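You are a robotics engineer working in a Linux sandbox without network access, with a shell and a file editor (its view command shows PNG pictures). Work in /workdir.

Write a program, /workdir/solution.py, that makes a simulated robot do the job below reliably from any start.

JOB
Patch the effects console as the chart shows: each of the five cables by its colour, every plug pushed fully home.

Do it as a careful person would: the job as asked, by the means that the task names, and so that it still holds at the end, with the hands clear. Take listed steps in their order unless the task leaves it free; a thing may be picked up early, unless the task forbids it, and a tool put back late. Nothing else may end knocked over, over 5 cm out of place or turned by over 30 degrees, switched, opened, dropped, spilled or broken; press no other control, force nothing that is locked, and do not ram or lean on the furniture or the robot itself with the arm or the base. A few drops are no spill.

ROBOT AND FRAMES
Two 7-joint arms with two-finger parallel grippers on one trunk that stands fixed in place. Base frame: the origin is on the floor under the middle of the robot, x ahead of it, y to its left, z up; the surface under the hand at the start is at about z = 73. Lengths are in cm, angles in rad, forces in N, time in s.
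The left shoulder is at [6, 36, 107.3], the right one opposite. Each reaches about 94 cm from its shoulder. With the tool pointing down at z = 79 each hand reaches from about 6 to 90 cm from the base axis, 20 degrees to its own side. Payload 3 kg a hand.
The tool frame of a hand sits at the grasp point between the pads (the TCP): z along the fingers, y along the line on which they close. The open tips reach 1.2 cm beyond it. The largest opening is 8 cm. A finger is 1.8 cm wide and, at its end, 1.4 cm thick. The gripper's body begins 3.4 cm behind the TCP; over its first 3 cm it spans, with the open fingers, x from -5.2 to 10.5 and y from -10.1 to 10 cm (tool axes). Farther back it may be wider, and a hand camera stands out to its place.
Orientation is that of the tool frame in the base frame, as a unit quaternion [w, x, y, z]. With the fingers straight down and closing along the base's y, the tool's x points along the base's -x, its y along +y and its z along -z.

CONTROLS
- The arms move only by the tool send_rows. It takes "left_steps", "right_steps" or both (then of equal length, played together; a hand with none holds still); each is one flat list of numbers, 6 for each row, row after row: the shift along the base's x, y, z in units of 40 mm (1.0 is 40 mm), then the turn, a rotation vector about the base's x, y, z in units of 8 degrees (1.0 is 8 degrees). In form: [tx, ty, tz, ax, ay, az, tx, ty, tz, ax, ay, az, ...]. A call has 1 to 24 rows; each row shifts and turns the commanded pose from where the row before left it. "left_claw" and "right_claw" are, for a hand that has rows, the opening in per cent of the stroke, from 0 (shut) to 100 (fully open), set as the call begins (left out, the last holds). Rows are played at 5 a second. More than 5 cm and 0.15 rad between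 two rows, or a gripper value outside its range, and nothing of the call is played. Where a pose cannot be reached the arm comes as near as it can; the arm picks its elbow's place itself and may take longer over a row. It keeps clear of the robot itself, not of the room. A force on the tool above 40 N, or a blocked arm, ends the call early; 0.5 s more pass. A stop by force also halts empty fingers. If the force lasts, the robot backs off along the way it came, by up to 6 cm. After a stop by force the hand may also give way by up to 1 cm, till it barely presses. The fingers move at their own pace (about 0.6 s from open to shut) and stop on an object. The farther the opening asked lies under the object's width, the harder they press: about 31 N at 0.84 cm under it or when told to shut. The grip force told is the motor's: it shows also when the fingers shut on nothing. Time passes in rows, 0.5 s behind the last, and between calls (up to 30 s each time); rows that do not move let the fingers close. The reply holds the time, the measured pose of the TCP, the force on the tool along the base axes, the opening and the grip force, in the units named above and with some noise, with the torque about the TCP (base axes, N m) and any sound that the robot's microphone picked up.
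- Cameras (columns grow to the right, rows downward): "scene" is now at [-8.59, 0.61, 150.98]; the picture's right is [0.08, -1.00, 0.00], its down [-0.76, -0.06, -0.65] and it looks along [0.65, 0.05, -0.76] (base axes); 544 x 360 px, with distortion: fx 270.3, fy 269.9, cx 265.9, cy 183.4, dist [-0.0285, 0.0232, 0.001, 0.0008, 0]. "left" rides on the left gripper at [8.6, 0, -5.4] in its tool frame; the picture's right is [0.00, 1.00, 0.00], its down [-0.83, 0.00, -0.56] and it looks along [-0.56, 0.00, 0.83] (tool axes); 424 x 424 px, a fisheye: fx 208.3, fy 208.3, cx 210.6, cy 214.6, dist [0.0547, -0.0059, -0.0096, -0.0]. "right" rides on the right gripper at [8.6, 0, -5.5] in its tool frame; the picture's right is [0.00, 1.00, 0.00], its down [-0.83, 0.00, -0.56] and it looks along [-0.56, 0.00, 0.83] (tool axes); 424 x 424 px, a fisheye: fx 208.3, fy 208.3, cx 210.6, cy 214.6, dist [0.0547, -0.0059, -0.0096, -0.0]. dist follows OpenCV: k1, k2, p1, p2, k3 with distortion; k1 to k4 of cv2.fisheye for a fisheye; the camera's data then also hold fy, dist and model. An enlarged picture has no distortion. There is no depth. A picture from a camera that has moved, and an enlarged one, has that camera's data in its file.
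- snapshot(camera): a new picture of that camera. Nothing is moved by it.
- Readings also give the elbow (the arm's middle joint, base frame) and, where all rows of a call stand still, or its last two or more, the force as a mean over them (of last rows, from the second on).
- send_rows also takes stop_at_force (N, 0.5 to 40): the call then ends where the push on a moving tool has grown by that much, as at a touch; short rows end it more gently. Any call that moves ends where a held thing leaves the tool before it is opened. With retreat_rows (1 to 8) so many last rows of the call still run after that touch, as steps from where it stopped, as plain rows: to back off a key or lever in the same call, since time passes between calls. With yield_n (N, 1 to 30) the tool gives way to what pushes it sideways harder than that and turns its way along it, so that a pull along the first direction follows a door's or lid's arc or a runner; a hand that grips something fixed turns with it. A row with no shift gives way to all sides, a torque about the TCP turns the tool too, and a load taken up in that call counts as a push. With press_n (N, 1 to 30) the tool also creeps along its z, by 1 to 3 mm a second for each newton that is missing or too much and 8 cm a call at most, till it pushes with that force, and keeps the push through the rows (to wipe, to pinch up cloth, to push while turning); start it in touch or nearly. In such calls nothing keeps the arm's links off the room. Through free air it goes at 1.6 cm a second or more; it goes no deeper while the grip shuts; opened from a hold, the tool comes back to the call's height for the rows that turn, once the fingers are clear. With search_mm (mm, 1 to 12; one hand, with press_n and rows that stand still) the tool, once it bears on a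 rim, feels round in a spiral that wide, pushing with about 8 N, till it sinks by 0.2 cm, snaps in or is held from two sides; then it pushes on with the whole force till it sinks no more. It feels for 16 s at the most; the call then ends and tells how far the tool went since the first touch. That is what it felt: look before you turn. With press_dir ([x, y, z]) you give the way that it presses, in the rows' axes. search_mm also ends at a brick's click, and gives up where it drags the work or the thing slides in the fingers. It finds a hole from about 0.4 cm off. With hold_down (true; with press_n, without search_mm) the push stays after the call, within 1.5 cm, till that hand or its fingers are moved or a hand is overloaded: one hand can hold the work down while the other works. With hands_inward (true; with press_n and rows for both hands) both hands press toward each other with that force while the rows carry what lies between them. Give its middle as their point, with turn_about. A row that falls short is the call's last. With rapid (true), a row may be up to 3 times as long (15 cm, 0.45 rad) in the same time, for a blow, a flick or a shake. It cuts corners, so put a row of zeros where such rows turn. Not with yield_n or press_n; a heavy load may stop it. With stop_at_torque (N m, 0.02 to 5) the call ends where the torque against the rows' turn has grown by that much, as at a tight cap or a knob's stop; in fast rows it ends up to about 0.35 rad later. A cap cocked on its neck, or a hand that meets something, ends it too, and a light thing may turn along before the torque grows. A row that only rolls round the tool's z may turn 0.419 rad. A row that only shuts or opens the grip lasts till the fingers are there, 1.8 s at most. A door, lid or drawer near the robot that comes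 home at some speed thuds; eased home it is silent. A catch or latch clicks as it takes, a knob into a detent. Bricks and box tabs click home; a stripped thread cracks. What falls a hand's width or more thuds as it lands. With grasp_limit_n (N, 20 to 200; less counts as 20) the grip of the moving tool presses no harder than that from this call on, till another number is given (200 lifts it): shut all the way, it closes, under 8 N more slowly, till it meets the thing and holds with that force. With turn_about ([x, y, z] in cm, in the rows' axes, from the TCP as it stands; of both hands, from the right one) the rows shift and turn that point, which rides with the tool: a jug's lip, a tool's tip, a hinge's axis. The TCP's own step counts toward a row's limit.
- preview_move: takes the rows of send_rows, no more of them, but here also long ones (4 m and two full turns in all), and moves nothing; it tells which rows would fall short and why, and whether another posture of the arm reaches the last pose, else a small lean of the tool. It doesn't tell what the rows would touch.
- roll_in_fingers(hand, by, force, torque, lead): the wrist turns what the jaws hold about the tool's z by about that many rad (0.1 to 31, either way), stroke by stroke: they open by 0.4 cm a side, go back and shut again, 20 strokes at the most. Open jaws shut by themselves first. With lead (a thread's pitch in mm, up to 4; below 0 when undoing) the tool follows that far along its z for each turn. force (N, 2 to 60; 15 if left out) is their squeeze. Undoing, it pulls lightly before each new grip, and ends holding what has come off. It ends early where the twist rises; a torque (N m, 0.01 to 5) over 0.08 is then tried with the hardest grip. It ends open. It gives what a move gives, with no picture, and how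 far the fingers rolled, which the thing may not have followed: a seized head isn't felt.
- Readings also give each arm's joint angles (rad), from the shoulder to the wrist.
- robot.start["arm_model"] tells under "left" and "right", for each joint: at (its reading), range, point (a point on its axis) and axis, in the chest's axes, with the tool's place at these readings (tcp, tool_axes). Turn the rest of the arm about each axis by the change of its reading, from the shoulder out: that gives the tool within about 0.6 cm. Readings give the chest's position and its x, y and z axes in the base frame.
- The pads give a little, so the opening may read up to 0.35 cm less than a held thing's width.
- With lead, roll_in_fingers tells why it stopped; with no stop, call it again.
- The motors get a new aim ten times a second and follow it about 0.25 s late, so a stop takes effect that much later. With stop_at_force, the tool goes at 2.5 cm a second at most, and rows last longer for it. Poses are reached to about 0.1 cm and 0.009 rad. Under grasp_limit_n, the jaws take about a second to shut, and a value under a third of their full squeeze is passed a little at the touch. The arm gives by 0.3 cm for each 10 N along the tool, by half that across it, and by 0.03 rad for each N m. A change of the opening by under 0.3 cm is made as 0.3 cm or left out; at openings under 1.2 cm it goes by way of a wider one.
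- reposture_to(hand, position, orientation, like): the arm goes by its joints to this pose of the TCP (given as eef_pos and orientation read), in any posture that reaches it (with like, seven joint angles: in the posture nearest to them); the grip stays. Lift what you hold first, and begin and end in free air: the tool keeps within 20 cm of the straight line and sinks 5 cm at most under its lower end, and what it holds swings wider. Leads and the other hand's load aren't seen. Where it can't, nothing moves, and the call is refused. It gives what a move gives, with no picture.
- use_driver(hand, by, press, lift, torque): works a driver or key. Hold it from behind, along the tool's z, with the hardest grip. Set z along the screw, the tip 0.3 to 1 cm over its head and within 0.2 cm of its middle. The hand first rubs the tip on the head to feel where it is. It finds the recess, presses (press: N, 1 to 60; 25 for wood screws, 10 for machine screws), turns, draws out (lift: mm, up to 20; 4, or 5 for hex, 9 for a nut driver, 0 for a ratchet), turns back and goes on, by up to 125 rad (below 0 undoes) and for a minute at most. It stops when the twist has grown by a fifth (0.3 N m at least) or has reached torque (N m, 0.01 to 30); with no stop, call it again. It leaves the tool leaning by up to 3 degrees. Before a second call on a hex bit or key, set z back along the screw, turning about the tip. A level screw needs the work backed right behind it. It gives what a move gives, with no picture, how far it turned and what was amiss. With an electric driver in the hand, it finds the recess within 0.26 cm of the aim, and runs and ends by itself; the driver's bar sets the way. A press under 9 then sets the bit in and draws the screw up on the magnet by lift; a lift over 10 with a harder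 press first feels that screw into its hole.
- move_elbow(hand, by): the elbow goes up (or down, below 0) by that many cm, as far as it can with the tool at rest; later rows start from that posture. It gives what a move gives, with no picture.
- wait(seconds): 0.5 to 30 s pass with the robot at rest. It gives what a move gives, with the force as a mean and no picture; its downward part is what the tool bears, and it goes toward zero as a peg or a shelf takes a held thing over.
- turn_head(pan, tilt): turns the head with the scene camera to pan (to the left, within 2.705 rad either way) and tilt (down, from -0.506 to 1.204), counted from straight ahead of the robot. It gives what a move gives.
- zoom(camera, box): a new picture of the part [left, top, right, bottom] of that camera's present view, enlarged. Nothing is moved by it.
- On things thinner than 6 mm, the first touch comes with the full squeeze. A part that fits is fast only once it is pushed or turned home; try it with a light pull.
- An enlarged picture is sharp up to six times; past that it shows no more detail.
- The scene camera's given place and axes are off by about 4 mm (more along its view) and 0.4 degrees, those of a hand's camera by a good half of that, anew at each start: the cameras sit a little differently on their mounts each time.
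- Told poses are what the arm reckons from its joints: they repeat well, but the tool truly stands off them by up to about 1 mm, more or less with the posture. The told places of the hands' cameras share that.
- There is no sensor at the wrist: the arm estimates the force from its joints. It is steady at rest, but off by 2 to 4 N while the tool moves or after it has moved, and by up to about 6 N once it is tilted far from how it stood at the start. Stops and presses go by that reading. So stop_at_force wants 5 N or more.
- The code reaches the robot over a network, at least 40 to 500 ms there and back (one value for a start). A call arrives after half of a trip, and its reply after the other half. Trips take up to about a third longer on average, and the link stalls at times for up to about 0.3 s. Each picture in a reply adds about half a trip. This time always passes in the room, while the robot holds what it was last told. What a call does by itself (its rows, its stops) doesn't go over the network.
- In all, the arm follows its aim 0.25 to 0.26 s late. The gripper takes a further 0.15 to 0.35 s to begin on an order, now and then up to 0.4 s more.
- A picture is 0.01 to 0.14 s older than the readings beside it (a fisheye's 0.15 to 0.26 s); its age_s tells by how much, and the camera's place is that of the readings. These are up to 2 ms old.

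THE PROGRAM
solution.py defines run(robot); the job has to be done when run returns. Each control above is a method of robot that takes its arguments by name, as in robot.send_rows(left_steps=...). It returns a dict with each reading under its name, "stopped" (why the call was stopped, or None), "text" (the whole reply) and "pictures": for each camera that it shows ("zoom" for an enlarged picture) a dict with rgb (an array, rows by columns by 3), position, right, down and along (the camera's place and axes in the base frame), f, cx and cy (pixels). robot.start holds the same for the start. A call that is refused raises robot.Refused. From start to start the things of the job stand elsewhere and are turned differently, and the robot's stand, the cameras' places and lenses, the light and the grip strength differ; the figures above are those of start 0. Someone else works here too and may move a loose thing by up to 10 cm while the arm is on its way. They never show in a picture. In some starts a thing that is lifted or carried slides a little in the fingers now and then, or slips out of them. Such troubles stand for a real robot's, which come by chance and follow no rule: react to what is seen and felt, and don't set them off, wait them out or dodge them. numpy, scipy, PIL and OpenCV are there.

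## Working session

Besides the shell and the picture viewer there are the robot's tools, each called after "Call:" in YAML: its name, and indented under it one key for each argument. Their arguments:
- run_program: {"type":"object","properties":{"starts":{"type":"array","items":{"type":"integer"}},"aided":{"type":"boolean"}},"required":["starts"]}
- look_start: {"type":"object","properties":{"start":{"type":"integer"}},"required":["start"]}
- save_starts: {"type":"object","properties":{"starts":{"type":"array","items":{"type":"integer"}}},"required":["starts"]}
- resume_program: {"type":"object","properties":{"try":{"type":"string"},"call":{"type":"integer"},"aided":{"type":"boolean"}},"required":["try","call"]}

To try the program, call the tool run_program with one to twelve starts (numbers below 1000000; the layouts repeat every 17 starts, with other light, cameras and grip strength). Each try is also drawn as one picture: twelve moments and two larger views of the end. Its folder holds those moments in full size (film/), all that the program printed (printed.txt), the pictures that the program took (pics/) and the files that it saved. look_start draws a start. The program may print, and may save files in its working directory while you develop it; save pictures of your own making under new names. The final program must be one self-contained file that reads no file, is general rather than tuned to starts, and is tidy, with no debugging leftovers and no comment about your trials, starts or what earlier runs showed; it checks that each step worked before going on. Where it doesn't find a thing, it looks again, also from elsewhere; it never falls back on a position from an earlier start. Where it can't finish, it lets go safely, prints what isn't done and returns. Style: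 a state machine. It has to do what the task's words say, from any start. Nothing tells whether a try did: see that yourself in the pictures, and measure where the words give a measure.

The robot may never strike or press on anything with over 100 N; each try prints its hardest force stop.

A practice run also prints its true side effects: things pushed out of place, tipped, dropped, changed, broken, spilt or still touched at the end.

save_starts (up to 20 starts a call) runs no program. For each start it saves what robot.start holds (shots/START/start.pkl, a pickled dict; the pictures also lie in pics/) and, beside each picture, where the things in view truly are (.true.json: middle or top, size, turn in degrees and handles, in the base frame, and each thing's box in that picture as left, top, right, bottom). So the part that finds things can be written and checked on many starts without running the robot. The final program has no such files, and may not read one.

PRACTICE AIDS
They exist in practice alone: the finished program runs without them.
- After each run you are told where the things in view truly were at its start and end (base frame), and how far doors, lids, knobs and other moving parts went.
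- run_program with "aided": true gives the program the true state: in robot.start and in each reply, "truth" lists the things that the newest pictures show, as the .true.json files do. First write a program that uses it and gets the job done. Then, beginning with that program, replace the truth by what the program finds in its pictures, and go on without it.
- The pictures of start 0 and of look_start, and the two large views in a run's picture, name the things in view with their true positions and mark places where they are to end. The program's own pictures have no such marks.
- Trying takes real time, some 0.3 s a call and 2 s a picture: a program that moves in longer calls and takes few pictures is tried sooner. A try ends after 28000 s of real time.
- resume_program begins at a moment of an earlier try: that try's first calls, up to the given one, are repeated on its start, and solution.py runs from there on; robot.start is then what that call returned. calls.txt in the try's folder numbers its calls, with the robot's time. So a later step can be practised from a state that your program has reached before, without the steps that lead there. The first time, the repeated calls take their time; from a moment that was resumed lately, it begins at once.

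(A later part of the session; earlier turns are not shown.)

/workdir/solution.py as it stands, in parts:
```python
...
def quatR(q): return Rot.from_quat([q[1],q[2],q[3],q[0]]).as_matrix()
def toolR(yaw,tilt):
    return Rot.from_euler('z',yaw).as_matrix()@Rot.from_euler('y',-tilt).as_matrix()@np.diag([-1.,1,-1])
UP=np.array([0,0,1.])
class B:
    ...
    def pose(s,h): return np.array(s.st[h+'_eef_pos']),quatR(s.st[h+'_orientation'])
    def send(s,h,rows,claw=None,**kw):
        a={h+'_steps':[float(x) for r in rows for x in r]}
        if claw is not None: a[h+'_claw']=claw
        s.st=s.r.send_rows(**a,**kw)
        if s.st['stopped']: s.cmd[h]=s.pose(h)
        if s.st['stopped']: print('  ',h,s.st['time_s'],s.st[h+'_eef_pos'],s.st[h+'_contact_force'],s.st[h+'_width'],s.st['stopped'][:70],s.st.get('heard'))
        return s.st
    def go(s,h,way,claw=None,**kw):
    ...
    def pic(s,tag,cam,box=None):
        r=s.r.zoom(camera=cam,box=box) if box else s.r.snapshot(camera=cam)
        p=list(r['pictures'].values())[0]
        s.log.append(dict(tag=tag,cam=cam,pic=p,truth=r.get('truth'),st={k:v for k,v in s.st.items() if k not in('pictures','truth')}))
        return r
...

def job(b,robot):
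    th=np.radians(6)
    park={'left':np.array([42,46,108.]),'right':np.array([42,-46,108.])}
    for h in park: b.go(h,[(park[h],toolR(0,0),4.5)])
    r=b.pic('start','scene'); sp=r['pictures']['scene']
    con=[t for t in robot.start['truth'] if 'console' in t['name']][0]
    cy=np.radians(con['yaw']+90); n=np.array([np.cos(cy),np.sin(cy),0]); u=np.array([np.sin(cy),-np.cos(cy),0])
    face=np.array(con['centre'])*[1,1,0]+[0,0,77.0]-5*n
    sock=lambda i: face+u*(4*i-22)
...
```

View /workdir/dev/a.png

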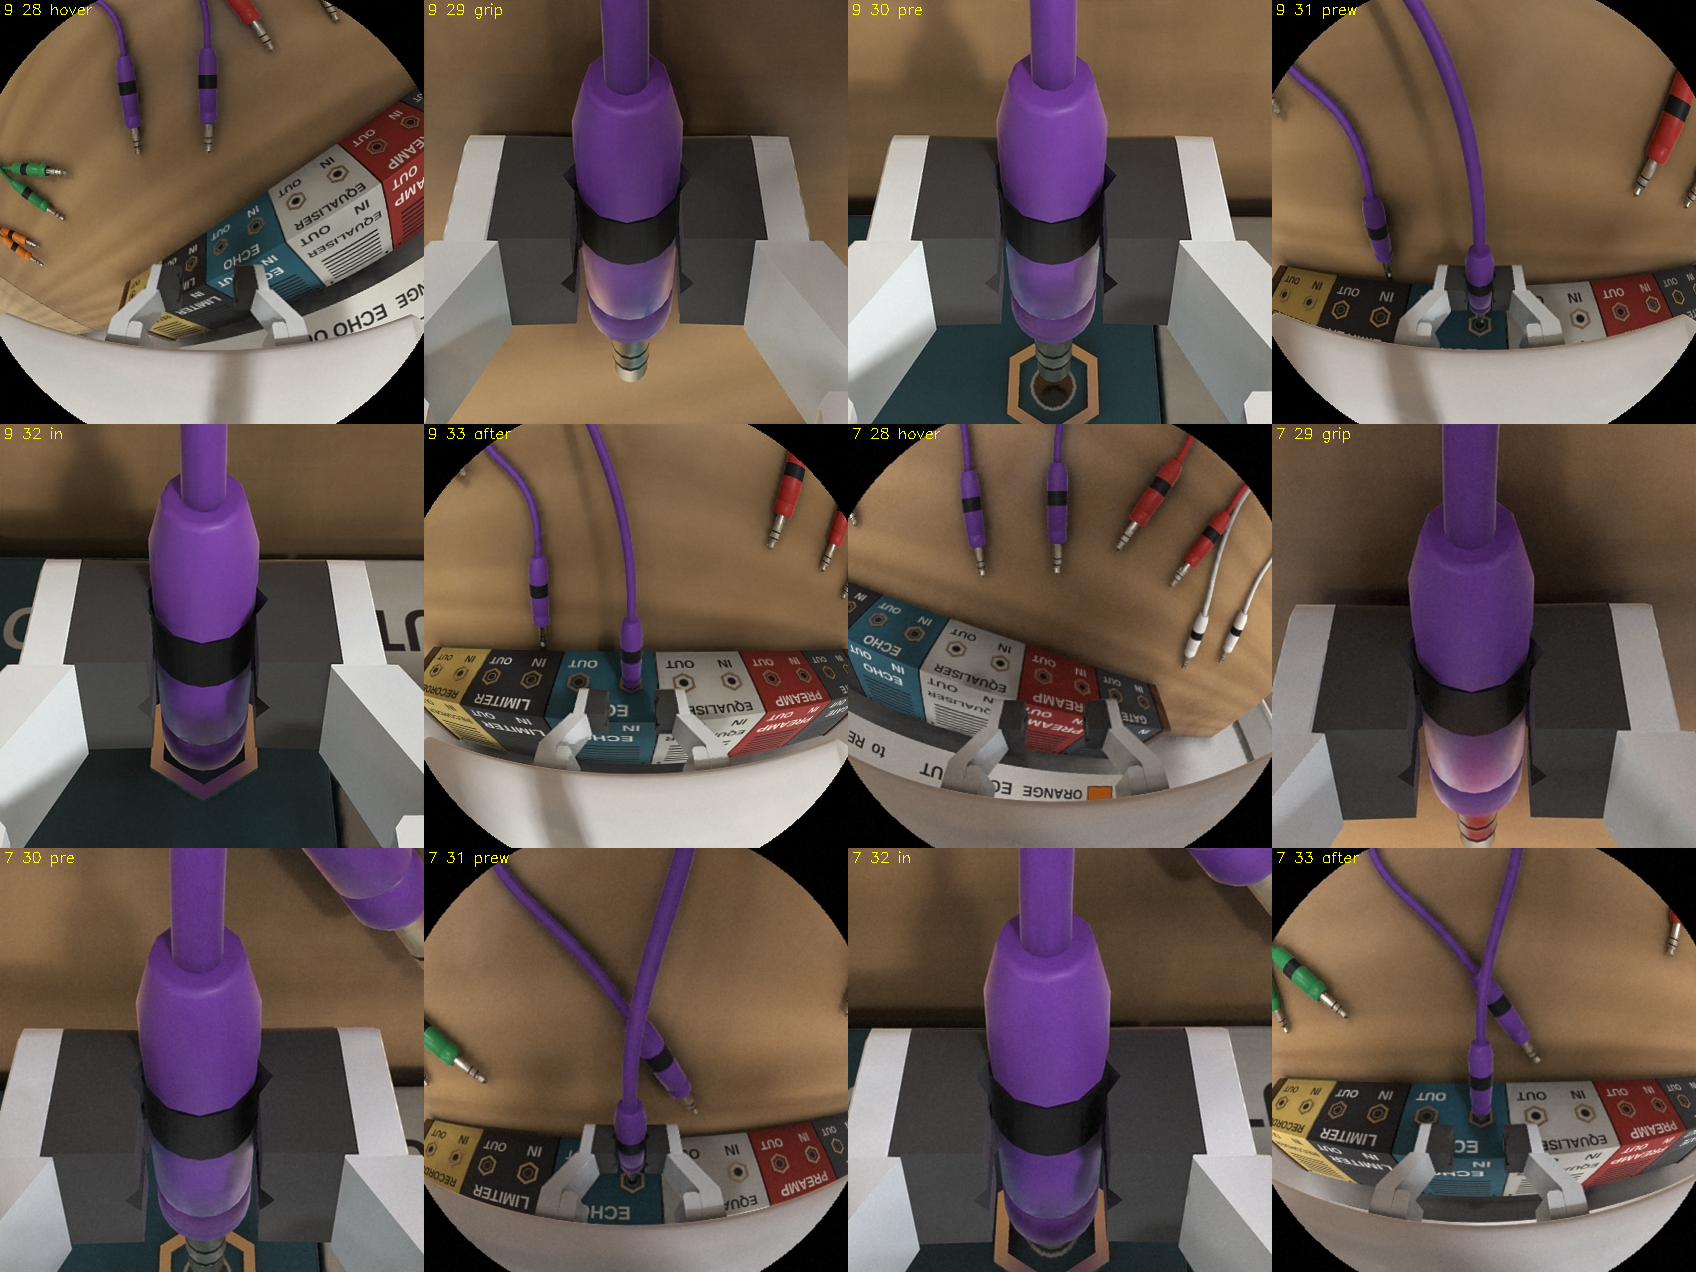

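```bash
cd /workdir; cp solution.py dev/exp7.py; python - <<'E'
src=open('solution.py').read()
head=src[:src.index('def job(')]
job='''
def fproj(p,X):
    X=np.asarray(X,float)-p['position']
    x,y,z=X@p['right'],X@p['down'],X@p['along']
    r=np.hypot(x,y)+1e-12; th=np.arctan2(r,z); k=p['dist']; t2=th*th
    s=th*(1+t2*(k[0]+t2*(k[1]+t2*(k[2]+t2*k[3]))))/r
    return np.array([p['cx']+p['f']*x*s,p['cy']+p['fy']*y*s])
def job(b,robot):
    th=np.radians(6)
    park={'left':np.array([42,46,108.]),'right':np.array([42,-46,108.])}
    for h in park: b.go(h,[(park[h],toolR(0,0),4.5)])
    r=b.pic('wide','scene'); T=r['truth']
    con=[t for t in list(robot.start['truth'])+list(T) if 'console' in t['name']][0]
    cy=np.radians(con['yaw']+90); n=np.array([np.cos(cy),np.sin(cy),0]); u=np.array([np.sin(cy),-np.cos(cy),0])
    face=np.array(con['centre'])*[1,1,0]+[0,0,77.0]-5*n
    sock=lambda i: face+u*(4*i-22)
    U=lambda t:(np.array(t['centre'])-face)@u
    h,o='right','left'
    hp=robot.start['pictures'][h]; p0,R0=np.array(robot.start[h+'_eef_pos']),quatR(robot.start[h+'_orientation'])
    c=fproj(hp,p0+R0@[-1.5,0,.9]); w=hp['f']*.25
    box=[int(c[0]-w),int(c[1]-w*1.3),int(c[0]+w),int(c[1]+w*.7)]
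    pl=sorted([t for t in T if t['name']=='purple patch plug'],key=U)[-1]
    yaw=np.radians(pl['yaw']+90); a=np.array([np.cos(yaw),np.sin(yaw),0])
    G=1.0
    g=np.array(pl['centre'])-G*a; g[2]=74.47
    R=toolR(yaw,th); R2=toolR(cy,th)
    b.go(h,[(g+UP*14,R,4.5),(g+UP*3,R,2),(g,R,1)],claw=34)
    b.send(h,[[0]*6],0)
    off=b.pose(h)[0][2]-73.7
    b.pic('grip',h,box)
    print('grip',off,b.st[h+'_width'],b.st[h+'_finger_force'])
    pre=lambda i:sock(i)+UP*off-n*(4.1+G+.7)
    b.go(h,[(g+UP*6,R,1.5),(pre(9)+UP*3.5,R2,2),(pre(9),R2,1)])
    hold=face+u*-11+n*3; hold[2]=81.6
    Rh=toolR(cy,np.radians(15))
    b.go(o,[(hold+UP*12-n*5,Rh,4.5),(hold,Rh,2)],claw=0)
    r=b.send(o,[[0]*6]*8,press_n=25,hold_down=True,press_dir=[0,0,-1])
    print('hold',np.round(b.pose(o)[0]-hold,2),r[o+'_contact_force'],r['text'][-150:] if r['stopped'] else '')
    ax=np.array([n,u,UP])
    def state(home):
        r=b.st; f=np.array(r.get(h+'_mean force') or r[h+'_contact_force'])
        e=ax@(b.pose(h)[0]-home); f=ax@f
        return e,f,f"[{e[0]:.2f},{e[1]:.2f},{e[2]:.2f}|{-f[0]:.0f},{f[1]:.0f},{f[2]:.0f}]"+('*'+str(r['heard'])[:6] if r.get('heard') else '')
    def rel(d,k=2,**kw):
        b.cmd[h]=(b.cmd[h][0]+d,R2)
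        return b.send(h,[list(np.array(d)/4)+[0,0,0]]+[[0]*6]*k,**kw)
    for i,var,bias in((9,'C',(0,0)),(9,'A',(0,0)),(9,'B',(0,0)),(9,'D',(0,0)),(10,'C',(.12,-.1)),(10,'A',(.12,-.1)),(10,'B',(.12,-.1)),(10,'D',(.12,-.1))):
        home=sock(i)+UP*off-n*(1.6+G); bb=u*bias[0]+UP*bias[1]
        b.go(h,[(pre(i)+bb,R2,1)])
        b.pic('pre',h,box)
        out=[]
        if var=='C':
            b.go(h,[(home+bb-n*2.1,R2,.3)])
            for k in range(24):
                e,f,t=state(home)
                adv=.3 if -f[0]<8 and e[0]<-1.2 else .12
                if -f[0]>30: adv=0
                rel(n*adv+np.clip(u*f[1]+UP*f[2],-6,6)*.01)
                e,f,t=state(home); out.append(t)
                if b.st.get('heard') or b.st['stopped'] or e[0]>.25: break
        elif var=='D':
            b.go(h,[(home+bb-n*2.6,R2,.3)])
            for adv in (1.2,.6,.4,.4,.4):
                pts=[n*adv*k/12+(u*np.sin(k*np.pi/3)+UP*np.cos(k*np.pi/3))*.15*(0<k<12) for k in range(13)]
                b.cmd[h]=(b.cmd[h][0]+pts[-1],R2)
                b.send(h,[list((q-p)/4)+[0,0,0] for p,q in zip(pts,pts[1:])]+[[0]*6]*2)
                out.append(state(home)[2])
                if b.st['stopped']: break
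        else:
            b.go(h,[(home+bb-n*2.6,R2,.3)])
            for F in (10,14,18,22,26,30):
                t0=b.st['time_s']
                kw=dict(search_mm=3) if var=='A' else dict(yield_n=1)
                r=b.send(h,[[0]*6]*(5 if var=='A' else 8),press_n=F,press_dir=[float(x) for x in n],**kw)
                e,f,t=state(home); out.append(f"{F}:{r['time_s']-t0:.0f}s"+t)
                if r.get('heard') or e[0]>-.1: break
        print(i,var,' '.join(out))
        r=b.pic('in',h,box)
        tr=[np.round(ax@(np.array(t['centre'])-sock(i)),1) for t in r['truth'] if t['name']=='purple patch plug' and t['centre'][2]>76]
        b.send(h,[[0]*6]*2); out=[state(home)[2]]
        for k in range(14):
            e,f,t=state(home)
            if e[0]<-2.9: break
            rel(-n*(.25 if e[0]>-.6 else 1.0),1); out.append(f"{state(home)[0][0]:.1f}:{state(home)[1][0]:.0f}"+('*' if b.st.get('heard') else ''))
        print('    truth',tr,'out',' '.join(out),'hold',b.st[o+'_contact_force'],np.round(ax@(b.pose(o)[0]-hold),2))
        b.cmd[h]=(b.pose(h)[0],b.pose(h)[1])
    b.send(o,[[0,0,.5,0,0,0]]*3)
    r=b.pic('wide','scene'); print([(t['centre'],t['yaw']) for t in list(r['truth'])+[con] if 'console' in t['name']])
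'''
open('solution.py','w').write(head+job)
E
```

```text
(no output)
```

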